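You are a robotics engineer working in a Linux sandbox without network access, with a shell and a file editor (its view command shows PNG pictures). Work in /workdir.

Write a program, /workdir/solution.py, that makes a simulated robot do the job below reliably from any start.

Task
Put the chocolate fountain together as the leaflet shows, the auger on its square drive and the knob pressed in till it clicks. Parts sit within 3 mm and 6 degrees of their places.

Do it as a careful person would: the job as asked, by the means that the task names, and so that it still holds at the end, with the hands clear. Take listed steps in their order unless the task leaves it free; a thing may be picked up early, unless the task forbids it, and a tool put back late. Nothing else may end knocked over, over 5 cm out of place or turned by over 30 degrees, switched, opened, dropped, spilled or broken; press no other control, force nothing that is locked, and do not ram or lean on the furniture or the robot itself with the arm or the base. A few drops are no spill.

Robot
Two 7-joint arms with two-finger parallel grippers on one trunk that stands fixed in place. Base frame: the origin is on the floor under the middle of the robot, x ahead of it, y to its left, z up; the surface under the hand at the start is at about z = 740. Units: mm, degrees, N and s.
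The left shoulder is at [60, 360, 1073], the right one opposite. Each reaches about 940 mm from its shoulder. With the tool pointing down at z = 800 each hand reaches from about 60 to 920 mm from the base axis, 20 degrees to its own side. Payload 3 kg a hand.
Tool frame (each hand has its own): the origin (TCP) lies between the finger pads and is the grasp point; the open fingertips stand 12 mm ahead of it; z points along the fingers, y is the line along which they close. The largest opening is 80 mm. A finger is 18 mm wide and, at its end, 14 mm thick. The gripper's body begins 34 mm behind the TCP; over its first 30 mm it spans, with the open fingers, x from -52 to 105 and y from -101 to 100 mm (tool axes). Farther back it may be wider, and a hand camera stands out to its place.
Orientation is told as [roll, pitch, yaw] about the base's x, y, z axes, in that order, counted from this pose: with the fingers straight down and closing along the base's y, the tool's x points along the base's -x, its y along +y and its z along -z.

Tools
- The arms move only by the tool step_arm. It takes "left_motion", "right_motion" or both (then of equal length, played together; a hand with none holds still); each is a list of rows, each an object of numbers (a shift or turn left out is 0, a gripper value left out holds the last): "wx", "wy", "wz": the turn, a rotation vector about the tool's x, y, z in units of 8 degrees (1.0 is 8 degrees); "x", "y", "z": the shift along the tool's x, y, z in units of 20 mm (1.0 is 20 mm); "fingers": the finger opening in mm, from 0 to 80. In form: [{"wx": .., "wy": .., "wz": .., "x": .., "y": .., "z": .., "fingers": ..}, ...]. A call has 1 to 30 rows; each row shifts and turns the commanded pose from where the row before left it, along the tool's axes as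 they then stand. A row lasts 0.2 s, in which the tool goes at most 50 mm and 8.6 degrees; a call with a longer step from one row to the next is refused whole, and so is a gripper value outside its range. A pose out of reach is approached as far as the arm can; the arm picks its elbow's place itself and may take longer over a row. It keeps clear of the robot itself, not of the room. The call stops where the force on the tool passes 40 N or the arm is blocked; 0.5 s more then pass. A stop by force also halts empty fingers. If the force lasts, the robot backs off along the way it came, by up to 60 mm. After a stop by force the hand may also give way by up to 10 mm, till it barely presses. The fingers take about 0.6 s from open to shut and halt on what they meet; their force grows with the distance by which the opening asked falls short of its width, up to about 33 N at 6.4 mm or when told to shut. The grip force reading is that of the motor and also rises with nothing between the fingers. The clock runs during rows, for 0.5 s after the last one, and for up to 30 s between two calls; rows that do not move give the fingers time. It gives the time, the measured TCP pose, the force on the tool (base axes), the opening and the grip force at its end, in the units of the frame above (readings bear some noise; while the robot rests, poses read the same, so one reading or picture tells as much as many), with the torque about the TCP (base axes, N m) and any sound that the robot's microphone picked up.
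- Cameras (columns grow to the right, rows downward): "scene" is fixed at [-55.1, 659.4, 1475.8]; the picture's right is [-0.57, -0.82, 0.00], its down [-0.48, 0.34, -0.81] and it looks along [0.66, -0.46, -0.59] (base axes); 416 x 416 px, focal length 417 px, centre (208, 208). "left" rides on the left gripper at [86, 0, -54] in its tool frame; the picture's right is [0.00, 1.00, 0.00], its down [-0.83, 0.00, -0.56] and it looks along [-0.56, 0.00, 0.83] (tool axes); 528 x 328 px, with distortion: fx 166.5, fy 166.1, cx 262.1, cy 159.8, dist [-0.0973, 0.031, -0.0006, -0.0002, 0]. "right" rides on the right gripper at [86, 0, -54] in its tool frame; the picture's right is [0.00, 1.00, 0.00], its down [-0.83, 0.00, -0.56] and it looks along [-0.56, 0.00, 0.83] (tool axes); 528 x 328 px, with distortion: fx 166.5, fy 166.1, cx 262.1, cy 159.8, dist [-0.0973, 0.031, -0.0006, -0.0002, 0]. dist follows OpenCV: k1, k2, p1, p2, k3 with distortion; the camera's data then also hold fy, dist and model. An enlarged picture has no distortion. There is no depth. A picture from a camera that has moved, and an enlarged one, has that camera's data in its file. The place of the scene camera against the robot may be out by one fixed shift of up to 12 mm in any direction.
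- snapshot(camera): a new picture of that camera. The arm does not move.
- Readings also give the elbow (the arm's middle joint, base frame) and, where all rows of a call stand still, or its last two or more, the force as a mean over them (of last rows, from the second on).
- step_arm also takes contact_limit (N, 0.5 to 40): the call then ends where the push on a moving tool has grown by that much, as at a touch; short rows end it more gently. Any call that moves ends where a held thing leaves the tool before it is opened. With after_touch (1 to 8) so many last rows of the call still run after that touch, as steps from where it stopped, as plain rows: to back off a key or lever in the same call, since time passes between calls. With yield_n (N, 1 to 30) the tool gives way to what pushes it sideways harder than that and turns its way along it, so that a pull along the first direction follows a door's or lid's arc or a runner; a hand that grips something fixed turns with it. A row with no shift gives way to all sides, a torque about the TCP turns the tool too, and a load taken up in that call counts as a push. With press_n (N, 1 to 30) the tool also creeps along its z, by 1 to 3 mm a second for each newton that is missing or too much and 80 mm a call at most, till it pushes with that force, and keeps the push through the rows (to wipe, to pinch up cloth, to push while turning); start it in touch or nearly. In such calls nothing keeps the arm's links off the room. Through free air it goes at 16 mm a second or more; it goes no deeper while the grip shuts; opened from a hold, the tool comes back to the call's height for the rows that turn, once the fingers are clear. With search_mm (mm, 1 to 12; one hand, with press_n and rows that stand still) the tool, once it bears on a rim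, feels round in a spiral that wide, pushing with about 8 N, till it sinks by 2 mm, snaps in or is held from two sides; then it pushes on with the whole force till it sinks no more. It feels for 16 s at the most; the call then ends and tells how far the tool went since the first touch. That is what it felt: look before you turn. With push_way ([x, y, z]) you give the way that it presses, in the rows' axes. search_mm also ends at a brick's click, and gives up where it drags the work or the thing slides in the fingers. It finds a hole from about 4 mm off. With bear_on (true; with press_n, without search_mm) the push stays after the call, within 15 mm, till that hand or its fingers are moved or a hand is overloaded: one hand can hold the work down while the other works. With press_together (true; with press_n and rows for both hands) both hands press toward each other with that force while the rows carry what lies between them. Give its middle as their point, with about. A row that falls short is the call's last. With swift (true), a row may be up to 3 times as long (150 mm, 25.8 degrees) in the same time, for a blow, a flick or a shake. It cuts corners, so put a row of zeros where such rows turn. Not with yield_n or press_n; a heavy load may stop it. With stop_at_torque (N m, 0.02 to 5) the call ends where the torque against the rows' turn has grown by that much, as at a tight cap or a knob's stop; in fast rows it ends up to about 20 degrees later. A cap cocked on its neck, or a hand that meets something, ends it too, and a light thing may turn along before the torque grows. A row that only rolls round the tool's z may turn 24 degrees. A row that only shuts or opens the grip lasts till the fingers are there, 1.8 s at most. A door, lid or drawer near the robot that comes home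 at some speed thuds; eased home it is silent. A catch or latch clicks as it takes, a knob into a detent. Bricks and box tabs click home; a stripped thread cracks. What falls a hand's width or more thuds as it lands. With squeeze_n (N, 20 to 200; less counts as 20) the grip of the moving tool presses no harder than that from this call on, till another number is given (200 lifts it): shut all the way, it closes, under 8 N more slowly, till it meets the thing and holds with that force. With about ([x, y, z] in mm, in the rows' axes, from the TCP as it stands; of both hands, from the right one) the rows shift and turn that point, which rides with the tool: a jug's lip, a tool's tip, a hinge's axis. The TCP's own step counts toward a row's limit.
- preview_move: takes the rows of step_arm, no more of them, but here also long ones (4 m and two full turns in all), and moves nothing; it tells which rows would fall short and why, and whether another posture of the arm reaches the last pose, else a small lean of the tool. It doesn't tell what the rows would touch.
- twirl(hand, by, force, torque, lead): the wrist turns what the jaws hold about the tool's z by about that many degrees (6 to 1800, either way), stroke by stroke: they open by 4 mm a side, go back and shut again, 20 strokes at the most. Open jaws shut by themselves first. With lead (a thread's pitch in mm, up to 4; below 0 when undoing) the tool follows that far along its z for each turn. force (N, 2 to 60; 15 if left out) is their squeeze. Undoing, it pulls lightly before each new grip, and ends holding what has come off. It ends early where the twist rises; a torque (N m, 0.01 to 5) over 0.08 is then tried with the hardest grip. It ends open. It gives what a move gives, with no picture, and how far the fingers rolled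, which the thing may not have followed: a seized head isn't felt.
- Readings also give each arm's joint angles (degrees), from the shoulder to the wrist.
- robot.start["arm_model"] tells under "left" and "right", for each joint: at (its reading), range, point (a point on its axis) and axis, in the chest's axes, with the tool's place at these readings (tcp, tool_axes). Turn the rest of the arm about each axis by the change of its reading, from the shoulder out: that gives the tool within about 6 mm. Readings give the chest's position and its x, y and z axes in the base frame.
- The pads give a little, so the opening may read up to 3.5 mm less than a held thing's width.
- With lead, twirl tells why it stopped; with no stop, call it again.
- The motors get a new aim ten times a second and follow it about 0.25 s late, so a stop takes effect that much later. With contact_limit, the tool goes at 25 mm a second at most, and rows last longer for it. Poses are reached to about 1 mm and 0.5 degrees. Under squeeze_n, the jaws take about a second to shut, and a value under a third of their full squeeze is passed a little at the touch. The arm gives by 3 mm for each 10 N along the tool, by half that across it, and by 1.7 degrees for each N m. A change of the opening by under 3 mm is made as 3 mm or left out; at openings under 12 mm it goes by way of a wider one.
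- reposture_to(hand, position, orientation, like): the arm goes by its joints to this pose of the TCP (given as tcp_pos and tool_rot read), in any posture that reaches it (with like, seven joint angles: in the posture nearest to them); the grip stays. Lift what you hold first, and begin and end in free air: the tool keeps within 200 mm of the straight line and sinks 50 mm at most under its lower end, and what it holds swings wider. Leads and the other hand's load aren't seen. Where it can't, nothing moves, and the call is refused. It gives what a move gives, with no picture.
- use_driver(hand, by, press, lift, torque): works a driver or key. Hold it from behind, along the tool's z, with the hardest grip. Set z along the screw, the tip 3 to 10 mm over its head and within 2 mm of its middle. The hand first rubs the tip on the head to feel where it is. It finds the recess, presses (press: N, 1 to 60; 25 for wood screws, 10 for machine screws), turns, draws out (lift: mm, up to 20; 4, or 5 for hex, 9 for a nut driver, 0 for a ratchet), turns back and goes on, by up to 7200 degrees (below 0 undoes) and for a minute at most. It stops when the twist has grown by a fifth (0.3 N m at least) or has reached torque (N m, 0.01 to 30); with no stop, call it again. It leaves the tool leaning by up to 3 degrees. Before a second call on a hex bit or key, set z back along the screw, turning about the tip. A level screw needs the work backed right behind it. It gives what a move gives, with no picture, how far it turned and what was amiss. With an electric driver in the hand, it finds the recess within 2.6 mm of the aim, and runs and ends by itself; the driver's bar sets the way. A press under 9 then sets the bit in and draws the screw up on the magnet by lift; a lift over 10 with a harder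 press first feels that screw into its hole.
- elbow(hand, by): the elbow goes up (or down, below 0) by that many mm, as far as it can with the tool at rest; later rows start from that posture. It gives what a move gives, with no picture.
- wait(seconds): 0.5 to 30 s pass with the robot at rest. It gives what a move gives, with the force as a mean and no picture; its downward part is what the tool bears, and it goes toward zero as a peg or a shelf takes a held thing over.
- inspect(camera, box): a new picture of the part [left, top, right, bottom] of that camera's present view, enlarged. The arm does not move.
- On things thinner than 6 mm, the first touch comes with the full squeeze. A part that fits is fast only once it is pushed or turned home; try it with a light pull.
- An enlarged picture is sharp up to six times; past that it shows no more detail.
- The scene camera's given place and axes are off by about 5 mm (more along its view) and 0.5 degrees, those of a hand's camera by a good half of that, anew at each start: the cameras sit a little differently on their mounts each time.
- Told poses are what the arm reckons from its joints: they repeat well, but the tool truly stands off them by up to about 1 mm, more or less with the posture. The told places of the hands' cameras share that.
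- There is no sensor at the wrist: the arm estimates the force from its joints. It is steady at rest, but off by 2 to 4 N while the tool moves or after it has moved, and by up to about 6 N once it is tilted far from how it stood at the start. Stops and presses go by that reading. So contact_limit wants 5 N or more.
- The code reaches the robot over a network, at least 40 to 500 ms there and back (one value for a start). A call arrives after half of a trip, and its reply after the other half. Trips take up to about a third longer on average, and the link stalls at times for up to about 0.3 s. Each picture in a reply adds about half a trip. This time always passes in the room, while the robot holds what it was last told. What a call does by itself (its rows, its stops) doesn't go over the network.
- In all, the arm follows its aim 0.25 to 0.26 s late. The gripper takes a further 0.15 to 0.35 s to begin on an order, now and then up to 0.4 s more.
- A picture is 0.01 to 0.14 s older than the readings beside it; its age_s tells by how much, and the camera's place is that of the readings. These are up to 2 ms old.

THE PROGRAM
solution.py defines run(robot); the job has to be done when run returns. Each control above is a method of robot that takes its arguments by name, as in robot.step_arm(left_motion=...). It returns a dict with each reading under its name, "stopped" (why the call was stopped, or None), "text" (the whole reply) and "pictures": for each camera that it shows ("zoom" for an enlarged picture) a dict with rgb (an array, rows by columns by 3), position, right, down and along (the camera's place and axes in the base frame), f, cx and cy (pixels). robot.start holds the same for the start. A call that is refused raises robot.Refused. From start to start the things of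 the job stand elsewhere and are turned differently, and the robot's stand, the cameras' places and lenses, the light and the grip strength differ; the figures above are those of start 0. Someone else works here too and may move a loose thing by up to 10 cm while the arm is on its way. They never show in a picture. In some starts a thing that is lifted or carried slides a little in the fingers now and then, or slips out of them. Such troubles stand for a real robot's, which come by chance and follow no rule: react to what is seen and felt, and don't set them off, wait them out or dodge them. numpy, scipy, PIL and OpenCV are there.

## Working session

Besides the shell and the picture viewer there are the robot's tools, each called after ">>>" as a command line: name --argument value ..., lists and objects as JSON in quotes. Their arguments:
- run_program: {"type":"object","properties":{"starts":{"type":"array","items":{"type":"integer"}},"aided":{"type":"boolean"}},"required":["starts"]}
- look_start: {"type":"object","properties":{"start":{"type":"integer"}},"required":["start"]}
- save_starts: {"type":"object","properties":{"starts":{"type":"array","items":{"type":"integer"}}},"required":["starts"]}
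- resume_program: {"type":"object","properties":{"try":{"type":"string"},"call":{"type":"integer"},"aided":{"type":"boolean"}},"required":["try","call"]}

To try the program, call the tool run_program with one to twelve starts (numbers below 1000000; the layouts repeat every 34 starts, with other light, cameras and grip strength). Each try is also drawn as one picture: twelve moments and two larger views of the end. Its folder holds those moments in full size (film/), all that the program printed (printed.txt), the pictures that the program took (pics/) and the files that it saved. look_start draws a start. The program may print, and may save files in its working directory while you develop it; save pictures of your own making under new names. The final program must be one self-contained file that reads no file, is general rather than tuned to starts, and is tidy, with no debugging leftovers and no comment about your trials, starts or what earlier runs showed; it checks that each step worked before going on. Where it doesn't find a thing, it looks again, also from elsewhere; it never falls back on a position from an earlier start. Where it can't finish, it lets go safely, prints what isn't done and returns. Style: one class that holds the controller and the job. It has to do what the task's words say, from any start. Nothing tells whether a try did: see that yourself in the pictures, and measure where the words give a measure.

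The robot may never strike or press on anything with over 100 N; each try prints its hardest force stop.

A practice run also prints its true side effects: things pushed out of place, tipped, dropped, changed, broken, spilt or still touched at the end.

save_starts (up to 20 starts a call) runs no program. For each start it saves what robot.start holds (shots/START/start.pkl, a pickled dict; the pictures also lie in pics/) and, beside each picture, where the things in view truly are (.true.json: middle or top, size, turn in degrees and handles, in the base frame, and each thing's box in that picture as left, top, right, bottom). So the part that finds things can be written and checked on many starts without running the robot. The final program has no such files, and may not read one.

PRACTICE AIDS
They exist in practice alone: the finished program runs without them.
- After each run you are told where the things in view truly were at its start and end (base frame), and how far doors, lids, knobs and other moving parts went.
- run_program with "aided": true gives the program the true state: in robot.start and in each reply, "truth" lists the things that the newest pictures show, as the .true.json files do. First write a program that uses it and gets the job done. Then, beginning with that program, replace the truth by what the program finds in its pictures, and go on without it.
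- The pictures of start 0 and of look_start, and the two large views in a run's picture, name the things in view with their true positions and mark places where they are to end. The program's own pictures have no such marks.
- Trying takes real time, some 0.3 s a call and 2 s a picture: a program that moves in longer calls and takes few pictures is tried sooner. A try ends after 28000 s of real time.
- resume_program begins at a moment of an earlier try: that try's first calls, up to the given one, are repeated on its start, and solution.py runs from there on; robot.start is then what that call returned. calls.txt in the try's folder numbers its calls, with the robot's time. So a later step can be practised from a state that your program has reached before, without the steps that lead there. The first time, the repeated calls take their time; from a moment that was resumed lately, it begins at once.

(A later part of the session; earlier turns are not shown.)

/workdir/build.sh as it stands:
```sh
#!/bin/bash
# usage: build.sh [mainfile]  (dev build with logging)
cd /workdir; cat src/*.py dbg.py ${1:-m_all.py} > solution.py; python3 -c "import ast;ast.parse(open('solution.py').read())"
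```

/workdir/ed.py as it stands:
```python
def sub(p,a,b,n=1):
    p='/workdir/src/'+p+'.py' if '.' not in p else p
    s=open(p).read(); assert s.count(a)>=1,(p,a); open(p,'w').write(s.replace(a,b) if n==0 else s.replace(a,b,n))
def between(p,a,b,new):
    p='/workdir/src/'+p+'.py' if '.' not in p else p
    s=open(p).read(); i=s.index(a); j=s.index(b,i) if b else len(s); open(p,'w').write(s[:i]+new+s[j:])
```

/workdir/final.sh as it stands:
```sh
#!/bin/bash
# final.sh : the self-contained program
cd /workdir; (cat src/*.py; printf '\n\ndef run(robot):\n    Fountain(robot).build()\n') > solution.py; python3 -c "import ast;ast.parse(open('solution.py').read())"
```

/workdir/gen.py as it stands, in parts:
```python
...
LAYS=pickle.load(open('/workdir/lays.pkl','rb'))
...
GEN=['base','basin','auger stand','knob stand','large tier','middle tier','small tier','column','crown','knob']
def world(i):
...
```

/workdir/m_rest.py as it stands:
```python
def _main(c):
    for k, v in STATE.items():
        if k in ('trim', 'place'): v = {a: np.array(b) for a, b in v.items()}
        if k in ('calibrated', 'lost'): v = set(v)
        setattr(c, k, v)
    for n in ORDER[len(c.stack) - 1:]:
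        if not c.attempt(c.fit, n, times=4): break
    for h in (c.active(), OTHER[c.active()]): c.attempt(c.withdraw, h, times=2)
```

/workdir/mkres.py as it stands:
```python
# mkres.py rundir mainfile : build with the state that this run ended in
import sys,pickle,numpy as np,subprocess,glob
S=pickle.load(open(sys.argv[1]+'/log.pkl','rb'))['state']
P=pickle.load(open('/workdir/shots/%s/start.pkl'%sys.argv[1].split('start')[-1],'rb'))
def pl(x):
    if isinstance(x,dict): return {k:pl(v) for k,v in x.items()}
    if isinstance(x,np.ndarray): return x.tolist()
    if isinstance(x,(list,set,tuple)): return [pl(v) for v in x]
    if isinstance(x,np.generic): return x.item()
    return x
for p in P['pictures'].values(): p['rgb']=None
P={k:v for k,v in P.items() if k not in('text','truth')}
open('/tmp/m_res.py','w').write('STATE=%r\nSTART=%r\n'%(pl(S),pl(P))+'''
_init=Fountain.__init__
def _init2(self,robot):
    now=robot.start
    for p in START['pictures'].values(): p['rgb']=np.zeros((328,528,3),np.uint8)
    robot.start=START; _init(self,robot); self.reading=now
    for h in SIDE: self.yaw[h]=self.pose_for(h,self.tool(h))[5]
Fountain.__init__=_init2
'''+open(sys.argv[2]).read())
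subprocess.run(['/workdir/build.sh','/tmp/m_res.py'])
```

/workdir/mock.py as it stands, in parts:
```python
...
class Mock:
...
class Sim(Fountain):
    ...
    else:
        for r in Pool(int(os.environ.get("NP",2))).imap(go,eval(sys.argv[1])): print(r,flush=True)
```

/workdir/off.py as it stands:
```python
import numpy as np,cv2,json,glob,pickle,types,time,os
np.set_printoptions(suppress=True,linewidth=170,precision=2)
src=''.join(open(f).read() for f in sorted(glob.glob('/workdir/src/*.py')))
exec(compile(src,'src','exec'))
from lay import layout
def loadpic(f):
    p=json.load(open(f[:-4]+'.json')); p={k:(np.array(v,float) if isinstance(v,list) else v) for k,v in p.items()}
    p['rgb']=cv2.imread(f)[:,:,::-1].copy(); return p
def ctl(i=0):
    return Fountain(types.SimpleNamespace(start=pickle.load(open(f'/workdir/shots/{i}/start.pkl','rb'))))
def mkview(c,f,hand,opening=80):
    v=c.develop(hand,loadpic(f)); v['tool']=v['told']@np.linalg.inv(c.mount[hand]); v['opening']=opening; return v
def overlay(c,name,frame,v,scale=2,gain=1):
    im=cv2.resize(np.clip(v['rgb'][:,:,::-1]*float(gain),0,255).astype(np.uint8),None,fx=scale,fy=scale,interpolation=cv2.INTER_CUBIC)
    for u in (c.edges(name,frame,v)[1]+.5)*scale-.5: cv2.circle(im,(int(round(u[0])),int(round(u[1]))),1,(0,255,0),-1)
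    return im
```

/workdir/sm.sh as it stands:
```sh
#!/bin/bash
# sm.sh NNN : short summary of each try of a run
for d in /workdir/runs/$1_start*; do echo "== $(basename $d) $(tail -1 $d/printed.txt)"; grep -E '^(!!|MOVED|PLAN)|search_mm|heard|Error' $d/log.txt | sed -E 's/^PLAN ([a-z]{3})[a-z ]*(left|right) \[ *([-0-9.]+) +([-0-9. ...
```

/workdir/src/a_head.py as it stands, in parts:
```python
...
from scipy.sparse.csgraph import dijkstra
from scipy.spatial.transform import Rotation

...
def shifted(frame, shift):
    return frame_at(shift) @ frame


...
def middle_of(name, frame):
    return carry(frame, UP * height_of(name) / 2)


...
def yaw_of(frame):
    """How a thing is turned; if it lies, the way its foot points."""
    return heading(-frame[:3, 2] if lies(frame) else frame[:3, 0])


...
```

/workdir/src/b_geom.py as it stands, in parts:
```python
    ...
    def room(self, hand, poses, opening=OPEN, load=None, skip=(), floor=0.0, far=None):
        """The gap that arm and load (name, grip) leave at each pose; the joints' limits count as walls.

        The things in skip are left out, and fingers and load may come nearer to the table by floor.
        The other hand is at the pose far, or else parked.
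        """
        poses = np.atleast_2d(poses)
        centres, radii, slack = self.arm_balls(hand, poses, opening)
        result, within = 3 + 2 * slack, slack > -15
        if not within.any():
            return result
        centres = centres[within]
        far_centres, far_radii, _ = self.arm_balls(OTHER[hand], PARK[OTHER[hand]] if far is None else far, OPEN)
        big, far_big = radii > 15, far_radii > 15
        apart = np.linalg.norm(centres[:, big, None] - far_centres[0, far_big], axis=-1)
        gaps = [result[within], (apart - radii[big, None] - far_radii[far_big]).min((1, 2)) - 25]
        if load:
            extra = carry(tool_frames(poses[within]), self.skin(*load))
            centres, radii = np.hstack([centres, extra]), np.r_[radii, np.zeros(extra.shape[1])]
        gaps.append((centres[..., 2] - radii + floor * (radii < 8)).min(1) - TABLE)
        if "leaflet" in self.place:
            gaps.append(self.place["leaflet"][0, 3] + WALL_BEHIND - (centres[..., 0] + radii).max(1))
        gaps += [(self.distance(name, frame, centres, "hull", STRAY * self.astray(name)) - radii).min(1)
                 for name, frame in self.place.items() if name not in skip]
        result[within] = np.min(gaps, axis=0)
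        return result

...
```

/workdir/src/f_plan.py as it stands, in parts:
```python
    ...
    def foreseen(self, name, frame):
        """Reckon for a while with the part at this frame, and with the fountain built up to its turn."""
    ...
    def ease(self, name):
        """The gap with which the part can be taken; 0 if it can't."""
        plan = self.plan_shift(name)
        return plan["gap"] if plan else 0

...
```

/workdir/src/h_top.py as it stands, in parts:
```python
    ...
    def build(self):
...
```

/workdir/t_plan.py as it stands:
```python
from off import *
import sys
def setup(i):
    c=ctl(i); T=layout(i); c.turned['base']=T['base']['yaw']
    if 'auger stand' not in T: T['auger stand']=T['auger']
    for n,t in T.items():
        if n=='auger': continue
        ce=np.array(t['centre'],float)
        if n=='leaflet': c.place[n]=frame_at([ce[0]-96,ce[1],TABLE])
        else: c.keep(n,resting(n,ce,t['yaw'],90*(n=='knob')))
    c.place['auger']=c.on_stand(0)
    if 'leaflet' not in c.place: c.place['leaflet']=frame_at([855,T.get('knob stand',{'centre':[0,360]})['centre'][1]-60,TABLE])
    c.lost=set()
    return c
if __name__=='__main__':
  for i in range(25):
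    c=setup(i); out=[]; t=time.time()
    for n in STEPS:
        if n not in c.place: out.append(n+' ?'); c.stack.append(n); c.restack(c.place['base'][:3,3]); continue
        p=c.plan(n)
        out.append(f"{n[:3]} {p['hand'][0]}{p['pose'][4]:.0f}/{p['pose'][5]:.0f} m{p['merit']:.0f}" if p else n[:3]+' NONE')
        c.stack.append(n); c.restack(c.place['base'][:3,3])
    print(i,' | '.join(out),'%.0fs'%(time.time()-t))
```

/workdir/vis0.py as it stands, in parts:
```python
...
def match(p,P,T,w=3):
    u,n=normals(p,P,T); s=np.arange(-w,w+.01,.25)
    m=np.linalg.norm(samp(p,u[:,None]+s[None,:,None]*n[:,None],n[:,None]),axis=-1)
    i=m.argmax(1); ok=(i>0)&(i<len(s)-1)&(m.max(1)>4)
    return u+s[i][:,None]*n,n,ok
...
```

>>> run_program --starts '[194,195,196,197,198,199,200,201,202,203]' --aided true

```text
start 194: the program ran to its end; ended at 487 s after 304 calls; force stops 0; side effects: none; picture: runs/053_start194/film.png
truly, at the start (base frame, mm): fountain base middle [604.0, 14.0, 778.0], turned -96.0 degrees; fountain basin middle [611.0, 336.0, 757.0], turned 79.0 degrees; auger middle [753.0, 98.0, 837.0], turned -82.0 degrees; fountain column middle [780.0, -3.0, 824.0], turned 106.0 degrees; large fountain tier middle [598.0, -234.0, 756.0], turned -175.0 degrees; middle fountain tier middle [941.0, -264.0, 756.0], turned -14.0 degrees; small fountain tier middle [744.0, -132.0, 756.0], turned 1.0 degrees; fountain crown middle [774.0, 193.0, 753.0], turned 92.0 degrees; crown knob middle [562.0, 144.0, 751.0], turned 84.0 degrees; auger stand middle [753.0, 98.0, 761.0], turned -82.0 degrees
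truly, at the end (base frame, mm): fountain base middle [604.0, 14.0, 778.0], turned -96.0 degrees; fountain basin middle [604.0, 14.0, 807.0], turned 49.0 degrees; auger middle [604.0, 14.0, 869.0], turned -95.0 degrees; fountain column middle [604.0, 14.0, 878.0], turned 109.0 degrees; large fountain tier middle [604.0, 15.0, 850.0], turned -163.0 degrees; middle fountain tier middle [604.0, 15.0, 888.0], turned 78.0 degrees; small fountain tier middle [605.0, 15.0, 924.0], turned 18.0 degrees; fountain crown middle [604.0, 15.0, 966.0], turned 122.0 degrees; crown knob middle [604.0, 15.0, 977.0], turned -56.0 degrees
INJ 4.5
The fountain is put together.
clock 487 calls 304 cpu 70 stack 9 click True

start 195: the program ran to its end; ended at 579 s after 288 calls; force stops 0; side effects: none; picture: runs/053_start195/film.png
truly, at the start (base frame, mm): fountain base middle [617.0, 88.0, 778.0], turned -22.0 degrees; fountain basin middle [512.0, 365.0, 757.0], turned 119.0 degrees; auger middle [724.0, 248.0, 837.0], turned -91.0 degrees; fountain column middle [784.0, -9.0, 824.0], turned -8.0 degrees; large fountain tier middle [629.0, -122.0, 756.0], turned -87.0 degrees; middle fountain tier middle [829.0, -154.0, 756.0], turned -168.0 degrees; small fountain tier middle [634.0, -307.0, 756.0], turned -80.0 degrees; fountain crown middle [811.0, 362.0, 753.0], turned -95.0 degrees; crown knob middle [683.0, 350.0, 751.0], turned -165.0 degrees; auger stand middle [724.0, 248.0, 761.0], turned -91.0 degrees; knob stand middle [692.0, 411.0, 750.0], turned -119.0 degrees
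truly, at the end (base frame, mm): fountain base middle [617.0, 88.0, 778.0], turned -22.0 degrees; fountain basin middle [616.0, 88.0, 807.0], turned 89.0 degrees; auger middle [616.0, 88.0, 869.0], turned -112.0 degrees; fountain column middle [615.0, 87.0, 878.0], turned 7.0 degrees; large fountain tier middle [615.0, 87.0, 850.0], turned -72.0 degrees; middle fountain tier middle [616.0, 88.0, 888.0], turned -139.0 degrees; small fountain tier middle [616.0, 88.0, 924.0], turned -35.0 degrees; fountain crown middle [615.0, 87.0, 966.0], turned -124.0 degrees; crown knob middle [615.0, 87.0, 977.0], turned -78.0 degrees
INJ 4.5
The fountain is put together.
clock 579 calls 288 cpu 71 stack 9 click True

start 196: the program ran to its end; ended at 687 s after 423 calls; force stops 0; side effects: none; picture: runs/053_start196/film.png
truly, at the start (base frame, mm): fountain base middle [612.0, 52.0, 778.0], turned 72.0 degrees; fountain basin middle [600.0, 285.0, 757.0], turned -161.0 degrees; auger middle [780.0, 143.0, 837.0], turned -65.0 degrees; fountain column middle [778.0, -27.0, 824.0], turned 40.0 degrees; large fountain tier middle [584.0, -193.0, 756.0], turned -176.0 degrees; middle fountain tier middle [777.0, -164.0, 756.0], turned -91.0 degrees; small fountain tier middle [645.0, -343.0, 756.0], turned -1.0 degrees; fountain crown middle [793.0, 282.0, 753.0], turned -65.0 degrees; crown knob middle [775.0, 456.0, 751.0], turned 107.0 degrees; auger stand middle [780.0, 143.0, 761.0], turned -65.0 degrees; knob stand middle [781.0, 402.0, 750.0], turned -66.0 degrees
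truly, at the end (base frame, mm): fountain base middle [612.0, 52.0, 778.0], turned 72.0 degrees; fountain basin middle [612.0, 52.0, 807.0], turned 154.0 degrees; fountain column middle [611.0, 52.0, 878.0], turned 40.0 degrees; large fountain tier middle [611.0, 52.0, 850.0], turned -165.0 degrees; middle fountain tier middle [611.0, 52.0, 888.0], turned -78.0 degrees; small fountain tier middle [612.0, 53.0, 924.0], turned 29.0 degrees; fountain crown middle [612.0, 53.0, 966.0], turned -96.0 degrees; crown knob middle [612.0, 53.0, 977.0], turned 11.0 degrees
Trouble: the basin slipped out of the fingers
Trouble: the middle tier slipped out of the fingers
Trouble: the knob slipped out of the fingers
Trouble: the knob slipped out of the fingers
INJ 4.5
The fountain is put together.
clock 687 calls 423 cpu 122 stack 9 click True

start 197: the program ran to its end; ended at 646 s after 380 calls; force stops 0; side effects: none; picture: runs/053_start197/film.png
truly, at the start (base frame, mm): fountain base middle [527.0, -36.0, 778.0], turned -99.0 degrees; fountain basin middle [558.0, 264.0, 757.0], turned -49.0 degrees; auger middle [781.0, 184.0, 837.0], turned -61.0 degrees; fountain column middle [675.0, -5.0, 824.0], turned -117.0 degrees; large fountain tier middle [866.0, -163.0, 756.0], turned 85.0 degrees; middle fountain tier middle [824.0, 6.0, 756.0], turned -32.0 degrees; small fountain tier middle [686.0, -232.0, 756.0], turned 39.0 degrees; fountain crown middle [761.0, 307.0, 753.0], turned -69.0 degrees; crown knob middle [767.0, 456.0, 751.0], turned 126.0 degrees; auger stand middle [781.0, 184.0, 761.0], turned -61.0 degrees
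truly, at the end (base frame, mm): fountain base middle [442.0, 7.0, 778.0], turned -99.0 degrees; fountain basin middle [442.0, 7.0, 807.0], turned -79.0 degrees; auger middle [442.0, 7.0, 869.0], turned 171.0 degrees; fountain column middle [441.0, 6.0, 878.0], turned -102.0 degrees; large fountain tier middle [441.0, 6.0, 850.0], turned 160.0 degrees; middle fountain tier middle [441.0, 5.0, 888.0], turned -107.0 degrees; small fountain tier middle [442.0, 6.0, 924.0], turned 69.0 degrees; fountain crown middle [442.0, 6.0, 966.0], turned -144.0 degrees; crown knob middle [442.0, 6.0, 977.0], turned 42.0 degrees
MOVED base call 33
MOVED base call 35
Trouble: the right camera's views of the base disagree
Trouble: the auger slipped out of the fingers
INJ -4.5
The fountain is put together.
clock 646 calls 380 cpu 90 stack 9 click True

start 198: the program ran to its end; ended at 546 s after 323 calls; force stops 0; side effects: none; picture: runs/053_start198/film.png
truly, at the start (base frame, mm): fountain base middle [659.0, 21.0, 778.0], turned 70.0 degrees; fountain basin middle [548.0, 257.0, 757.0], turned -172.0 degrees; auger middle [793.0, 268.0, 837.0], turned -93.0 degrees; fountain column middle [853.0, -118.0, 824.0], turned -80.0 degrees; large fountain tier middle [615.0, -187.0, 756.0], turned 174.0 degrees; middle fountain tier middle [894.0, -304.0, 756.0], turned -46.0 degrees; small fountain tier middle [540.0, -383.0, 756.0], turned 43.0 degrees; fountain crown middle [857.0, -10.0, 753.0], turned 89.0 degrees; crown knob middle [694.0, 399.0, 751.0], turned -91.0 degrees; auger stand middle [793.0, 268.0, 761.0], turned -93.0 degrees; knob stand middle [815.0, 395.0, 750.0], turned -90.0 degrees
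truly, at the end (base frame, mm): fountain base middle [659.0, 21.0, 778.0], turned 70.0 degrees; fountain basin middle [659.0, 22.0, 807.0], turned 140.0 degrees; fountain column middle [659.0, 23.0, 878.0], turned -62.0 degrees; large fountain tier middle [659.0, 22.0, 850.0], turned -178.0 degrees; middle fountain tier middle [660.0, 22.0, 888.0], turned 19.0 degrees; small fountain tier middle [659.0, 23.0, 924.0], turned -6.0 degrees; fountain crown middle [659.0, 22.0, 966.0], turned 43.0 degrees; crown knob middle [659.0, 22.0, 977.0], turned 90.0 degrees
Trouble: the basin slipped out of the fingers
Trouble: the large tier slipped out of the fingers
Trouble: the large tier isn't where it was
INJ 4.5
The fountain is put together.
clock 546 calls 323 cpu 78 stack 9 click True

start 199: the program ran to its end; ended at 753 s after 386 calls; force stops 0; side effects: none; picture: runs/053_start199/film.png
truly, at the start (base frame, mm): fountain base middle [582.0, 3.0, 778.0], turned -154.0 degrees; fountain basin middle [628.0, 227.0, 757.0], turned -87.0 degrees; auger middle [795.0, 155.0, 837.0], turned -88.0 degrees; fountain column middle [782.0, -213.0, 824.0], turned -24.0 degrees; large fountain tier middle [496.0, -212.0, 756.0], turned 29.0 degrees; middle fountain tier middle [889.0, -45.0, 756.0], turned -93.0 degrees; small fountain tier middle [719.0, -453.0, 756.0], turned -77.0 degrees; fountain crown middle [788.0, 246.0, 753.0], turned -79.0 degrees; crown knob middle [699.0, 363.0, 751.0], turned -22.0 degrees; knob stand middle [765.0, 345.0, 750.0], turned -90.0 degrees; auger stand middle [795.0, 155.0, 761.0], turned -88.0 degrees; leaflet middle [950.0, 282.0, 873.0], turned -90.0 degrees
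truly, at the end (base frame, mm): fountain base middle [582.0, 3.0, 778.0], turned -154.0 degrees; fountain basin middle [583.0, 3.0, 807.0], turned -132.0 degrees; fountain column middle [583.0, 2.0, 878.0], turned -9.0 degrees; large fountain tier middle [583.0, 3.0, 850.0], turned 59.0 degrees; middle fountain tier middle [583.0, 2.0, 888.0], turned -34.0 degrees; small fountain tier middle [583.0, 3.0, 924.0], turned -31.0 degrees; fountain crown middle [582.0, 2.0, 966.0], turned -45.0 degrees; crown knob middle [582.0, 2.0, 977.0], turned 125.0 degrees
Trouble: the basin slipped out of the fingers
Trouble: the crown isn't where it was
Trouble: the knob slipped out of the fingers
INJ 4.5
The fountain is put together.
clock 752 calls 386 cpu 109 stack 9 click True

start 200: the program ran to its end; ended at 492 s after 299 calls; force stops 0; side effects: none; picture: runs/053_start200/film.png
truly, at the start (base frame, mm): fountain base middle [578.0, 178.0, 778.0], turned 88.0 degrees; fountain basin middle [466.0, 399.0, 757.0], turned 77.0 degrees; auger middle [771.0, 114.0, 837.0], turned -57.0 degrees; fountain column middle [820.0, -6.0, 824.0], turned 20.0 degrees; large fountain tier middle [542.0, -50.0, 756.0], turned 92.0 degrees; middle fountain tier middle [913.0, -138.0, 756.0], turned 80.0 degrees; small fountain tier middle [697.0, -146.0, 756.0], turned 80.0 degrees; fountain crown middle [757.0, 261.0, 753.0], turned -92.0 degrees; crown knob middle [829.0, 421.0, 751.0], turned 114.0 degrees
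truly, at the end (base frame, mm): fountain base middle [578.0, 178.0, 778.0], turned 88.0 degrees; fountain basin middle [578.0, 177.0, 807.0], turned 63.0 degrees; auger middle [578.0, 177.0, 869.0], turned -89.0 degrees; fountain column middle [578.0, 177.0, 878.0], turned 50.0 degrees; large fountain tier middle [578.0, 177.0, 850.0], turned 122.0 degrees; middle fountain tier middle [578.0, 176.0, 888.0], turned 155.0 degrees; small fountain tier middle [578.0, 177.0, 924.0], turned 110.0 degrees; fountain crown middle [578.0, 177.0, 966.0], turned -167.0 degrees; crown knob middle [578.0, 177.0, 977.0], turned 139.0 degrees
INJ 4.5
The fountain is put together.
clock 492 calls 299 cpu 72 stack 9 click True

start 201: the program ran to its end; ended at 547 s after 289 calls; force stops 0; side effects: none; picture: runs/053_start201/film.png
truly, at the start (base frame, mm): fountain base middle [630.0, 33.0, 778.0], turned -99.0 degrees; fountain basin middle [493.0, 292.0, 757.0], turned 170.0 degrees; auger middle [787.0, 134.0, 837.0], turned -98.0 degrees; fountain column middle [776.0, -107.0, 824.0], turned 67.0 degrees; large fountain tier middle [492.0, -208.0, 756.0], turned 108.0 degrees; middle fountain tier middle [921.0, -129.0, 756.0], turned 127.0 degrees; small fountain tier middle [766.0, -299.0, 756.0], turned -154.0 degrees; fountain crown middle [797.0, 232.0, 753.0], turned -79.0 degrees; crown knob middle [797.0, 17.0, 751.0], turned -82.0 degrees; auger stand middle [787.0, 134.0, 761.0], turned -98.0 degrees; knob stand middle [765.0, 345.0, 750.0], turned -90.0 degrees
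truly, at the end (base frame, mm): fountain base middle [630.0, 33.0, 778.0], turned -99.0 degrees; fountain basin middle [630.0, 33.0, 807.0], turned -160.0 degrees; auger middle [630.0, 33.0, 869.0], turned -99.0 degrees; fountain column middle [629.0, 33.0, 878.0], turned 82.0 degrees; large fountain tier middle [629.0, 32.0, 850.0], turned 138.0 degrees; middle fountain tier middle [629.0, 32.0, 888.0], turned 52.0 degrees; small fountain tier middle [630.0, 33.0, 924.0], turned -123.0 degrees; fountain crown middle [630.0, 33.0, 966.0], turned -155.0 degrees; crown knob middle [630.0, 33.0, 977.0], turned -56.0 degrees
INJ -4.5
The fountain is put together.
clock 547 calls 289 cpu 70 stack 9 click True

start 202: the program ran to its end; ended at 601 s after 324 calls; force stops 0; side effects: none; picture: runs/053_start202/film.png
truly, at the start (base frame, mm): fountain base middle [650.0, 36.0, 778.0], turned 1.0 degrees; fountain basin middle [591.0, 306.0, 757.0], turned -145.0 degrees; auger middle [783.0, 179.0, 837.0], turned -82.0 degrees; fountain column middle [794.0, -415.0, 824.0], turned -112.0 degrees; large fountain tier middle [575.0, -194.0, 756.0], turned -83.0 degrees; middle fountain tier middle [799.0, -160.0, 756.0], turned -76.0 degrees; small fountain tier middle [546.0, -412.0, 756.0], turned 167.0 degrees; fountain crown middle [845.0, 5.0, 753.0], turned -63.0 degrees; crown knob middle [810.0, 396.0, 751.0], turned -7.0 degrees; auger stand middle [783.0, 179.0, 761.0], turned -82.0 degrees
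truly, at the end (base frame, mm): fountain base middle [650.0, 36.0, 778.0], turned 1.0 degrees; fountain basin middle [651.0, 36.0, 807.0], turned -175.0 degrees; auger middle [650.0, 36.0, 869.0], turned -89.0 degrees; fountain column middle [650.0, 36.0, 878.0], turned -83.0 degrees; large fountain tier middle [650.0, 35.0, 850.0], turned -68.0 degrees; middle fountain tier middle [650.0, 36.0, 888.0], turned -61.0 degrees; small fountain tier middle [650.0, 37.0, 924.0], turned 120.0 degrees; fountain crown middle [650.0, 36.0, 966.0], turned 43.0 degrees; crown knob middle [650.0, 36.0, 977.0], turned 177.0 degrees
MOVED knob call 257
MOVED knob call 258
INJ -4.5
The fountain is put together.
clock 601 calls 324 cpu 66 stack 9 click True

start 203: the program ran to its end; ended at 529 s after 292 calls; force stops 0; side effects: none; picture: runs/053_start203/film.png
truly, at the start (base frame, mm): fountain base middle [639.0, 44.0, 778.0], turned -174.0 degrees; fountain basin middle [620.0, 347.0, 757.0], turned 112.0 degrees; auger middle [810.0, 177.0, 837.0], turned -116.0 degrees; fountain column middle [831.0, -83.0, 824.0], turned 146.0 degrees; large fountain tier middle [559.0, -144.0, 756.0], turned 1.0 degrees; middle fountain tier middle [830.0, -243.0, 756.0], turned -79.0 degrees; small fountain tier middle [687.0, -342.0, 756.0], turned -90.0 degrees; fountain crown middle [820.0, 58.0, 753.0], turned -97.0 degrees; crown knob middle [837.0, 279.0, 751.0], turned 82.0 degrees; auger stand middle [810.0, 177.0, 761.0], turned -116.0 degrees; knob stand middle [815.0, 395.0, 750.0], turned -90.0 degrees
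truly, at the end (base frame, mm): fountain base middle [639.0, 44.0, 778.0], turned -174.0 degrees; fountain basin middle [639.0, 44.0, 807.0], turned 82.0 degrees; auger middle [639.0, 43.0, 869.0], turned -173.0 degrees; fountain column middle [639.0, 44.0, 878.0], turned 163.0 degrees; large fountain tier middle [639.0, 43.0, 850.0], turned 25.0 degrees; middle fountain tier middle [639.0, 44.0, 888.0], turned -34.0 degrees; small fountain tier middle [639.0, 44.0, 924.0], turned -60.0 degrees; fountain crown middle [639.0, 43.0, 966.0], turned 112.0 degrees; crown knob middle [639.0, 43.0, 977.0], turned -123.0 degrees
INJ -4.5
The fountain is put together.
clock 529 calls 292 cpu 66 stack 9 click True
```

```bash
cd /workdir; for d in runs/053_start*; do echo "$(basename $d) $(grep -E '^(INJ|LOW knob)' $d/log.txt | sed 's/LOW knob slide 2 height//' | tr '\n' ';') thuds: $(grep -c 'heard: thud' $d/log.txt)"; done; cat /tmp/mock1.txt | cut -c1-260
```

```text
053_start194 INJ 4.5; 9.2 False; 9.4 False; 2.0 True; thuds: 0
053_start195 INJ 4.5;LOW knob slide 0 height 7.7 False;LOW knob slide 0 height 8.1 False;LOW knob slide 0 height 0.5 True; thuds: 0
053_start196 INJ 4.5; 10.1 False; 10.2 False; 3.0 True; thuds: 3
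053_start197 INJ -4.5; 8.8 False; 2.3 True; thuds: 1
053_start198 INJ 4.5; 8.8 False; 8.8 False; 2.0 True; thuds: 0
053_start199 INJ 4.5; 8.5 False; 8.4 False; 2.1 True; thuds: 1
053_start200 INJ 4.5; 8.5 False; 8.7 False; 2.2 True; thuds: 0
053_start201 INJ -4.5; 9.4 False; 1.7 True; thuds: 0
053_start202 INJ -4.5; 8.8 False; 8.9 False; 8.8 False; 2.3 True; thuds: 0
053_start203 INJ -4.5;LOW knob slide 0 height 9.1 False;LOW knob slide 0 height 1.1 True; thuds: 0
32/None OK  calls 196 rows 1408 gap (12.2, 46) 41s ['drag knob'] 
34/None FAIL calls 82 rows 624 gap (22.0, 76) 75s  no room to take the middle tier; Not done: middle tier, small tier, crown, knob not in place.
35/None OK  calls 148 rows 1081 gap (19.9, 97) 46s  
36/None OK  calls 163 rows 1233 gap (20.7, 85) 39s  
37/None OK  calls 163 rows 1176 gap (18.9, 99) 50s  
38/None OK  calls 164 rows 1170 gap (22.0, 77) 59s  
39/None OK  calls 159 rows 1110 gap (18.3, 28) 36s  
```

```bash
cd /workdir && ./sm.sh 053 | grep -v 'heard: snap' | cut -c1-200
```

```text
== 053_start194 clock 487 calls 304 cpu 70 stack 9 click True
bas:L p10. g38; aug:L p0. g41; col:R p-12. g44; lar:R p15. g42; mid:R p-39. g7; sma:R p0. g25; 
   #204 t323 r n2 [604.1  14.3 946.2] [ 0.1 -1.  29. ] F [-1.9 -3.6  8.6] w 39.2 J [ 27  27   8 101  -5  52   8] dE [  9 -13  -1] {'press_n': 8, 'sear
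cro:L p0. g17; kno:L p42. g20; kno:R p45. g16; 
== 053_start195 clock 579 calls 288 cpu 71 stack 9 click True
bas:L p10. g36; aug:L p0. g42; col:R p-12. g43; lar:L p0. g41; mid:R p-12. g42; sma:R p0. g31; cro:L p0. g32; kno:L p0. g9; kno:R p45. g16; 
== 053_start196 clock 687 calls 423 cpu 122 stack 9 click True
bas:L p10. g38; 
!! pick the basin slipped out of the fingers
bas:L p10. g38; aug:L p0. g48; col:R p-12. g51; lar:L p0. g38; mid:R p0. g41; 
   #197 t305 r n8 [ 775.3 -163.7  930.7] [ 0.  -0.2 15. ] F [ 1.6 -2.2 -0.7] w 0.0 J [14 43  2 75 -2 62  1] dE [ 1 -4 -1]  STOP stopped in row 5 ( the
!! put the middle tier slipped out of the fingers
mid:R p0. g41; sma:R p0. g33; cro:L p0. g30; kno:L p0. g14; kno:L p45. g16; 
   #294 t481 l n23 [ 613.5  187.3 1039.9] [ -0.7 -32.1 -60.6] F [-2.6  1.7  0.6] w 0.0 J [ 21   0  -7 129  43  35 -79] dE [ 0 -1  1]  STOP stopped in 
!! put the knob slipped out of the fingers
kno:L p15. g24; kno:L p45. g16; 
   #358 t574 l n10 [579.2 283.3 961.6] [-0.3 14.4  4.9] F [ 1.2 -1.3  2.7] w 0.0 J [ 14  11  -7 119   5  64   9] dE [-1 -7  0]  STOP stopped in row 7 
!! put the knob slipped out of the fingers
kno:L p0. g20; kno:L p45. g16; 
== 053_start197 clock 646 calls 380 cpu 90 stack 9 click True
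MOVED base [527.0, -36.0, 778.0] -> [475.0, -10.0, 778.0] last seen at call 32 now 33
MOVED base [474.0, -9.0, 779.0] -> [442.0, 7.0, 778.0] last seen at call 34 now 35
!! calibrate the R camera's views of the base disagree
bas:L p10. g38; aug:L p0. g42; 
   #130 t179 l n8 [ 646.   113.5 1011.8] [  0.   -0.2 -32.1] F [-0.5  0.2 -1.1] w 0.0 J [ 19  18   4 103  -2  58  -8] dE [2 5 0]  STOP stopped in row 
!! put the auger slipped out of the fingers
aug:L p15. g23; aug:R p45. g16; 
   #184 t302 r n2 [453.9   2.3 939.7] [  0.5 -44.6 153.3] F [-0.4 -0.7  6.2] w 19.5 J [  12   23   20  112   30   75 -136] dE [ 17 -30  -2] {'press_n'
   #191 t315 r n2 [451.3  -1.3 920.1] [ -0.2 -45.6 140. ] F [-0.6  0.9  1.6] w 19.5 J [  10   20   21  120   40   65 -134] dE [ 16 -28  -2] {'press_n'
col:R p0. g50; lar:R p-24. g32; mid:L p-24. g28; sma:R p0. g41; cro:L p0. g25; kno:L p0. g11; kno:L p45. g16; 
== 053_start198 clock 546 calls 323 cpu 78 stack 9 click True
cro:L p-33. g4; bas:L p10. g38; 
!! pick the basin slipped out of the fingers
bas:L p10. g38; aug:L p0. g54; col:R p-24. g44; lar:L p-12. g24; 
!! pick the large tier slipped out of the fingers
!! fit the large tier isn't where it was
lar:R p0. g29; mid:R p-24. g33; sma:R p15. g42; cro:L p15. g35; kno:L p45. g16; 
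== 053_start199 clock 752 calls 386 cpu 109 stack 9 click True
bas:L p10. g38; 
!! pick the basin slipped out of the fingers
bas:L p10. g38; aug:L p0. g42; col:R p0. g42; lar:L p0. g41; mid:R p-39. g7; sma:R p0. g41; cro:L p0. g12; 
!! pick the crown isn't where it was
cro:L p0. g25; kno:L p0. g24; kno:L p45. g16; 
   #281 t560 l n12 [ 652.6  216.6 1099.5] [-0.3 45.2 69. ] F [-0.2 -0.9  1.2] w 0.0 J [ 0 18  0 95 42 87 60] dE [0 0 0]  STOP stopped in row 12  the h
!! put the knob slipped out of the fingers
kno:L p-12. g23; kno:L p45. g16; 
== 053_start200 clock 492 calls 299 cpu 72 stack 9 click True
bas:L p10. g27; aug:L p0. g42; col:R p-24. g46; lar:L p0. g41; mid:R p-33. g8; sma:R p0. g41; cro:L p15. g32; kno:L p-12. g15; kno:L p45. g16; 
== 053_start201 clock 547 calls 289 cpu 70 stack 9 click True
kno:L p-12. g19; bas:R p-10. g38; aug:L p0. g45; col:R p0. g42; lar:L p0. g41; mid:R p42. g4; sma:R p0. g41; cro:L p-12. g21; kno:R p45. g16; 
== 053_start202 clock 601 calls 324 cpu 66 stack 9 click True
cro:R p-33. g12; bas:L p10. g38; aug:L p0. g52; col:R p0. g42; lar:L p0. g41; mid:R p0. g36; sma:R p15. g42; cro:L p15. g33; 
MOVED knob [810.0, 396.0, 751.0] -> [811.0, 404.0, 751.0] last seen at call 256 now 257
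MOVED knob [811.0, 404.0, 751.0] -> [812.0, 409.0, 751.0] last seen at call 257 now 258
kno:L p15. g3; kno:L p45. g16; 
== 053_start203 clock 529 calls 292 cpu 66 stack 9 click True
cro:L p-24. g16; bas:L p10. g38; aug:L p-12. g50; col:R p-12. g30; lar:L p0. g36; mid:R p-12. g42; sma:R p0. g41; cro:R p0. g34; kno:L p-12. g19; kno:R p45. g16; 
```

```bash
cd /workdir && ps aux | grep mock | head -3; cp -r src /tmp/src_053; ./final.sh; cp solution.py /tmp/solution_053.py; sleep 500; cat /tmp/mock1.txt | cut -c1-260 | tail -n +8
```

```text
agent    15999  0.0  0.0   4320  2680 ?        S    17:07   0:00 grep mock
```

```bash
cd /workdir && export OMP_NUM_THREADS=1; python3 - <<'EOF'
from ed import *
sub('b_geom','''        apart = np.linalg.norm(centres[:, big, None] - far_centres[0, far_big], axis=-1)
        gaps = [result[within], (apart - radii[big, None] - far_radii[far_big]).min((1, 2)) - 25]
''','''        apart = (cdist(centres[:, big].reshape(-1, 3), far_centres[0, far_big]) - far_radii[far_big]).min(1)
        gaps = [result[within], (apart.reshape(len(centres), -1) - radii[big]).min(1) - 25]
''')
sub('a_head','from scipy.spatial.transform','from scipy.spatial.distance import cdist\nfrom scipy.spatial.transform')
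s=open('mock.py').read()
s=s.replace('Pool(int(os.environ.get("NP",2)))','Pool(int(os.environ.get("NP",2)),maxtasksperchild=1)')
open('mock.py','w').write(s)
EOF
timeout 100 python3 t_mem.py '[40]'; nohup python3 mock.py '[(i,None) for i in range(40,110)]' > /tmp/mock1.txt 2>&1 & sleep 500; grep -c . /tmp/mock1.txt; grep -vE 'OK .*s  $' /tmp/mock1.txt | cut -c1-250
```

```text
40/None OK  calls 148 rows 1095 gap (17.8, 28) 27s   peak MB 306 now 287
34
```

```bash
cd /workdir && sleep 560; grep -c . /tmp/mock1.txt; grep -vE 'OK .*s  $' /tmp/mock1.txt | cut -c1-250; awk '{print $8}' /tmp/mock1.txt | tr -d '(,' | sort -n | head -5 | tr '\n' ' '
```

```text
70
74/None FAIL calls 83 rows 636 gap (22.0, 45) 29s  no room to take the middle tier; Not done: middle tier, small tier, crown, knob not in place.
84/None FAIL calls 51 rows 404 gap (22.9, 30) 21s  no room to take the column; Not done: column, large tier, middle tier, small tier, crown, knob not in place.
7.2 8.4 8.5 10.5 11.0 
```

```bash
cd /workdir && export OMP_NUM_THREADS=1; cat > t_f.py <<'EOF'
from gen import *
for i,n in ((34,'middle tier'),(74,'middle tier'),(84,'column')):
    c=world(i); print(i,n,{k:tuple(middle_of(k,f)[:2].round().astype(int).tolist()) if k!='leaflet' else tuple(f[:2,3].round().tolist()) for k,f in c.place.items()})
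    print(' ease now',c.ease(n))
    with c.foreseen(n,c.place[n]): print(' then',c.ease(n))
    P=dict(c.place); c.place={n:P[n],'base':shifted(P['base'],[-300,0,0]),'leaflet':shifted(P['leaflet'],[300,0,0])}; print(' alone',c.ease(n))
for n in GEN:
    p=np.array([L[n][:2] for L in (LAYS.values() if isinstance(LAYS,dict) else LAYS) if n in L]); r=np.minimum(np.linalg.norm(p-[60,360],axis=1),np.linalg.norm(p-[60,-360],axis=1)); print(n,p.min(0),p.max(0),np.sort(r)[-3:].round())
EOF
python3 t_f.py
```

```text
34 middle tier {'leaflet': (848.0, 308.0), 'tub': (975, -550), 'base': (592, 65), 'basin': (539, 257), 'auger stand': (767, 248), 'knob stand': (772, 393), 'large tier': (529, -165), 'middle tier': (954, -227), 'small tier': (766, -258), 'column': (793, -147), 'crown': (784, -48), 'knob': (775, 453), 'auger': (767, 248)}
 ease now 0
 then 0
 alone 0
74 middle tier {'leaflet': (908.0, 220.0), 'tub': (1025, -650), 'base': (631, -12), 'basin': (560, 204), 'auger stand': (826, 63), 'knob stand': (852, 304), 'large tier': (568, -277), 'middle tier': (985, -334), 'small tier': (747, -501), 'column': (779, -204), 'crown': (902, -57), 'knob': (765, 201), 'auger': (826, 63)}
 ease now 0
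 then 0
 alone 0
84 column {'leaflet': (858.0, 220.0), 'tub': (975, -650), 'base': (599, -72), 'basin': (467, 232), 'auger stand': (740, 65), 'knob stand': (765, 245), 'large tier': (658, -244), 'middle tier': (861, -236), 'small tier': (698, -461), 'column': (960, -53), 'crown': (807, 177), 'knob': (787, 388), 'auger': (740, 65)}
 ease now 0
 then 0
 alone 0
base [ 503. -120.] [694. 214.] [676. 688. 702.]
basin [466. 127.] [643. 459.] [583. 583. 592.]
auger stand [701.  14.] [844. 307.] [775. 788. 857.]
knob stand [679. 275.] [815. 545.] [756. 758. 758.]
large tier [ 455. -301.] [866.  51.] [658. 731. 830.]
middle tier [ 765. -441.] [941.  31.] [886. 887. 891.]
small tier [ 446. -473.] [872. -30.] [709. 721. 876.]
column [ 615. -441.] [932. 247.] [862. 868. 904.]
crown [ 655. -107.] [857. 437.] [835. 862. 870.]
knob [562.  17.] [837. 544.] [771. 781. 813.]
```

```bash
cd /workdir && export OMP_NUM_THREADS=1; nohup python3 mock.py '[(i%34,i) for i in range(24,92)]' > /tmp/mock2.txt 2>&1 & sleep 575; grep -c . /tmp/mock2.txt
```

```text
30
```

```bash
sleep 575; grep -c . /tmp/mock2.txt
```

```text
64
```

```bash
sleep 240; grep -c . /tmp/mock2.txt; grep FAIL /tmp/mock2.txt | cut -c1-330; awk '{print $8}' /tmp/mock2.txt | tr -d '(,' | sort -n | head -5 | tr '\n' ' '
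```

```text
68
24/58 FAIL calls 110 rows 806 gap (11.1, 108) 40s ['slip column 95', 'moved middle tier'] the column slipped out of the fingers; the middle tier isn't where it was; no room to take the middle tier; Not done: middle tier, small tier, crown, knob not in place.
7/75 FAIL calls 47 rows 345 gap (12.8, 29) 26s ['slip auger 90'] the auger slipped out of the fingers; no room to take the auger; Not done: auger, column, large tier, middle tier, small tier, crown, knob not in place.
20/88 FAIL calls 112 rows 906 gap (12.8, 49) 33s ['slip auger 90', 'moved middle tier'] the auger slipped out of the fingers; the middle tier isn't where it was; no room to take the middle tier; Not done: middle tier, small tier, crown, knob not in place.
7.4 8.6 10.2 10.2 10.8 
```

```bash
cd /workdir && export OMP_NUM_THREADS=1; python3 - <<'EOF'
import glob,re,numpy as np
seen=set()
for f in sorted(glob.glob('runs/*/log.txt')):
    ev={}
    for l in open(f):
        m=re.match(r'MOVED (.*?) \[(.*?)\] -> \[(.*?)\]',l)
        if m:
            a,b=(np.array(eval(m[k])) for k in (2,3)); ev.setdefault(m[1],[a,b])[1]=b
    for n,(a,b) in ev.items():
        r=lambda p:min(np.hypot(p[0]-60,p[1]-s*360) for s in (1,-1))
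        key=(f.split('start')[1][:-8],n)
        if np.linalg.norm(a-b)>30 and key not in seen: seen.add(key); print(f[5:-8],n,a[:2],(b-a)[:2],'r',round(r(a)),round(r(b)))
EOF
cat > t_f2.py <<'EOF'
from mock import *
import io,contextlib
for i,seed,n in ((24,58,'middle tier'),(20,88,'middle tier'),(7,75,'auger')):
    m=Mock(i,seed); c=Sim(m); m.c=c
    with contextlib.redirect_stdout(io.StringIO()): c.build()
    print(i,n,middle_of(n,c.place[n]).round(),yaw_of(c.place[n]),{k:tuple(f[:2,3].round().tolist()) for k,f in c.place.items() if k not in c.stack[1:]})
EOF
python3 t_f2.py
```

```text
019_start16 basin [530. 391.] [0. 0.] r 471 471
019_start16 auger [764. 307.] [0. 0.] r 706 706
019_start16 column [727.  97.] [0. 0.] r 717 717
019_start16 large tier [527. -64.] [0. 0.] r 553 553
019_start16 middle tier [870. -78.] [ 0. -1.] r 858 857
019_start16 small tier [ 447. -264.] [-1.  0.] r 399 398
019_start16 crown [839.  60.] [1. 0.] r 835 836
019_start16 knob [711. 172.] [-1.  0.] r 678 677
019_start6 basin [584. 173.] [-1. -1.] r 556 556
020_start45 base [513. 119.] [59. 80.] r 513 537
022_start48 middle tier [ 894. -247.] [ 25. -30.] r 842 863
023_start55 base [606.  65.] [32. 40.] r 621 632
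023_start57 auger stand [720. 167.] [-5. 30.] r 688 675
025_start75 middle tier [ 804. -230.] [-69. -57.] r 755 679
025_start76 base [559.   0.] [-53. -46.] r 615 545
027_start79 base [513. 119.] [-91.  36.] r 513 416
028_start107 base [557.  -4.] [ 66. -25.] r 611 653
028_start87 knob [651. 364.] [47. 77.] r 591 643
028_start88 base [603. -47.] [28. 69.] r 627 664
029_start110 base [559.   0.] [ 88. -49.] r 615 664
029_start113 base [513. 119.] [-47. -39.] r 513 493
031_start111 large tier [500. 127.] [2. 2.] r 498 499
035_start115 small tier [ 595. -302.] [-1.  0.] r 538 537
041_start125 small tier [ 495. -453.] [46. 43.] r 445 484
041_start137 knob [782. 340.] [43. 38.] r 722 765
041_start140 base [549.  24.] [ 47. -21.] r 593 644
041_start141 base [557.  -4.] [-92.  37.] r 611 521
043_start139 large tier [671. -72.] [2. 1.] r 675 678
044_start146 base [630. -70.] [-61.  50.] r 640 612
044_start153 base [610. 110.] [ 53. -25.] r 604 663
052_start28 basin [548. 257.] [21. 52.] r 499 512
053_start197 base [527. -36.] [-85.  43.] r 568 520
24 middle tier [1004. -275.  756.] 0.0 {'leaflet': (850.0, 274.0), 'base': (604.0, 14.0), 'auger stand': (753.0, 98.0), 'middle tier': (1004.0, -275.0), 'small tier': (744.0, -132.0), 'knob stand': (765.0, 345.0), 'crown': (774.0, 193.0), 'knob': (564.0, 163.0), 'tub': (975.0, -600.0)}
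20 middle tier [ 947. -164.  756.] 0.0 {'leaflet': (858.0, 220.0), 'base': (603.0, -47.0), 'auger stand': (786.0, 94.0), 'crown': (787.0, -107.0), 'middle tier': (947.0, -164.0), 'knob stand': (791.0, 275.0), 'knob': (773.0, 236.0), 'small tier': (659.0, -456.0)}
7 auger [747.  87. 750.] 124.05268710181173 {'leaflet': (858.0, 320.0), 'base': (646.0, 41.0), 'auger stand': (796.0, 169.0), 'knob stand': (765.0, 395.0), 'crown': (804.0, 309.0), 'small tier': (872.0, -30.0), 'column': (761.0, -112.0), 'knob': (743.0, 228.0), 'large tier': (543.0, -157.0), 'middle tier': (804.0, -230.0), 'tub': (975.0, -550.0), 'auger': (705.0, 149.0)}
```

```bash
cd /workdir && python3 mkres.py runs/048_start28 m_rest.py && tail -3 runs/048_start28/calls.txt
```

```text
204 318.7 s step_arm
205 323.0 s step_arm
206 324.0 s elbow
```

>>> resume_program --try "048_start28" --call 203 --aided true

```text
start 28: the program ran to its end; ended at 432 s after 75 calls; force stops 0; side effects: none; picture: runs/054_start28/film.png
truly, at the start (base frame, mm): fountain base middle [659.0, 21.0, 778.0], turned 70.0 degrees; fountain basin middle [548.0, 257.0, 757.0], turned -172.0 degrees; auger middle [793.0, 268.0, 837.0], turned -93.0 degrees; fountain column middle [853.0, -118.0, 824.0], turned -80.0 degrees; large fountain tier middle [615.0, -187.0, 756.0], turned 174.0 degrees; middle fountain tier middle [894.0, -304.0, 756.0], turned -46.0 degrees; small fountain tier middle [540.0, -383.0, 756.0], turned 43.0 degrees; fountain crown middle [857.0, -10.0, 753.0], turned 89.0 degrees; crown knob middle [694.0, 399.0, 751.0], turned -91.0 degrees; auger stand middle [793.0, 268.0, 761.0], turned -93.0 degrees; knob stand middle [815.0, 395.0, 750.0], turned -90.0 degrees
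truly, at the end (base frame, mm): fountain base middle [659.0, 21.0, 778.0], turned 70.0 degrees; fountain basin middle [660.0, 21.0, 807.0], turned 173.0 degrees; auger middle [659.0, 21.0, 869.0], turned -110.0 degrees; fountain column middle [659.0, 20.0, 878.0], turned -110.0 degrees; large fountain tier middle [659.0, 21.0, 850.0], turned 162.0 degrees; middle fountain tier middle [659.0, 21.0, 888.0], turned 44.0 degrees; small fountain tier middle [660.0, 20.0, 924.0], turned -3.0 degrees; fountain crown middle [659.0, 21.0, 966.0], turned 143.0 degrees; crown knob middle [659.0, 21.0, 977.0], turned 90.0 degrees
MOVED crown call 9
MOVED crown call 10
clock 432 calls 75 cpu 11 stack 9 click True
```

```bash
cd /workdir && ./final.sh && awk 'length>120' solution.py; python3 -m pyflakes solution.py 2>&1 | head; grep -nE 'open\(|pickle|truth|debug|trial|earlier run|start [0-9]|print\(' solution.py; grep -c '' solution.py; grep -n '^class\|^def run' solution.py; python3 - <<'EOF'
import re
s=open('/workdir/solution.py').read()
for n in re.findall(r'def (\w+)\(',s)+re.findall(r'^([A-Z_]+) = ',s,re.M):
    if len(re.findall(r'\b'+n+r'\b',s))<2: print('unused',n)
EOF
tail -22 solution.py; ls runs | sed 's/.*start//' | sort -n | uniq | tail -15 | tr '\n' ' '; cp solution.py /tmp/solution_055.py
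```

```text
python3.13: No module named pyflakes
1679:                print(f"Trouble: {trouble}")
1690:        print("Not done: " + ", ".join(left) + " not in place." if left else "The fountain is put together.")
1694
289:class Fountain:
1693:def run(robot):
unused __init__
unused run
        """Run a step till it works; gives whether it did."""
        for _ in range(times):
            try:
                step(*arguments)
                return True
            except Exception as trouble:
                print(f"Trouble: {trouble}")
                self.troubles = np.vstack([self.troubles, self.pose(self.active())])
        return False

    def build(self):
        left = list(ORDER)
        if self.attempt(self.prepare, times=4):
            while left and self.attempt(self.fit, left[0], times=10):
                left.pop(0)
        for hand in (self.active(), OTHER[self.active()]):
            self.attempt(self.withdraw, hand, times=3)
        print("Not done: " + ", ".join(left) + " not in place." if left else "The fountain is put together.")


def run(robot):
    Fountain(robot).build()
171 172 173 174 175 194 195 196 197 198 199 200 201 202 203 
```

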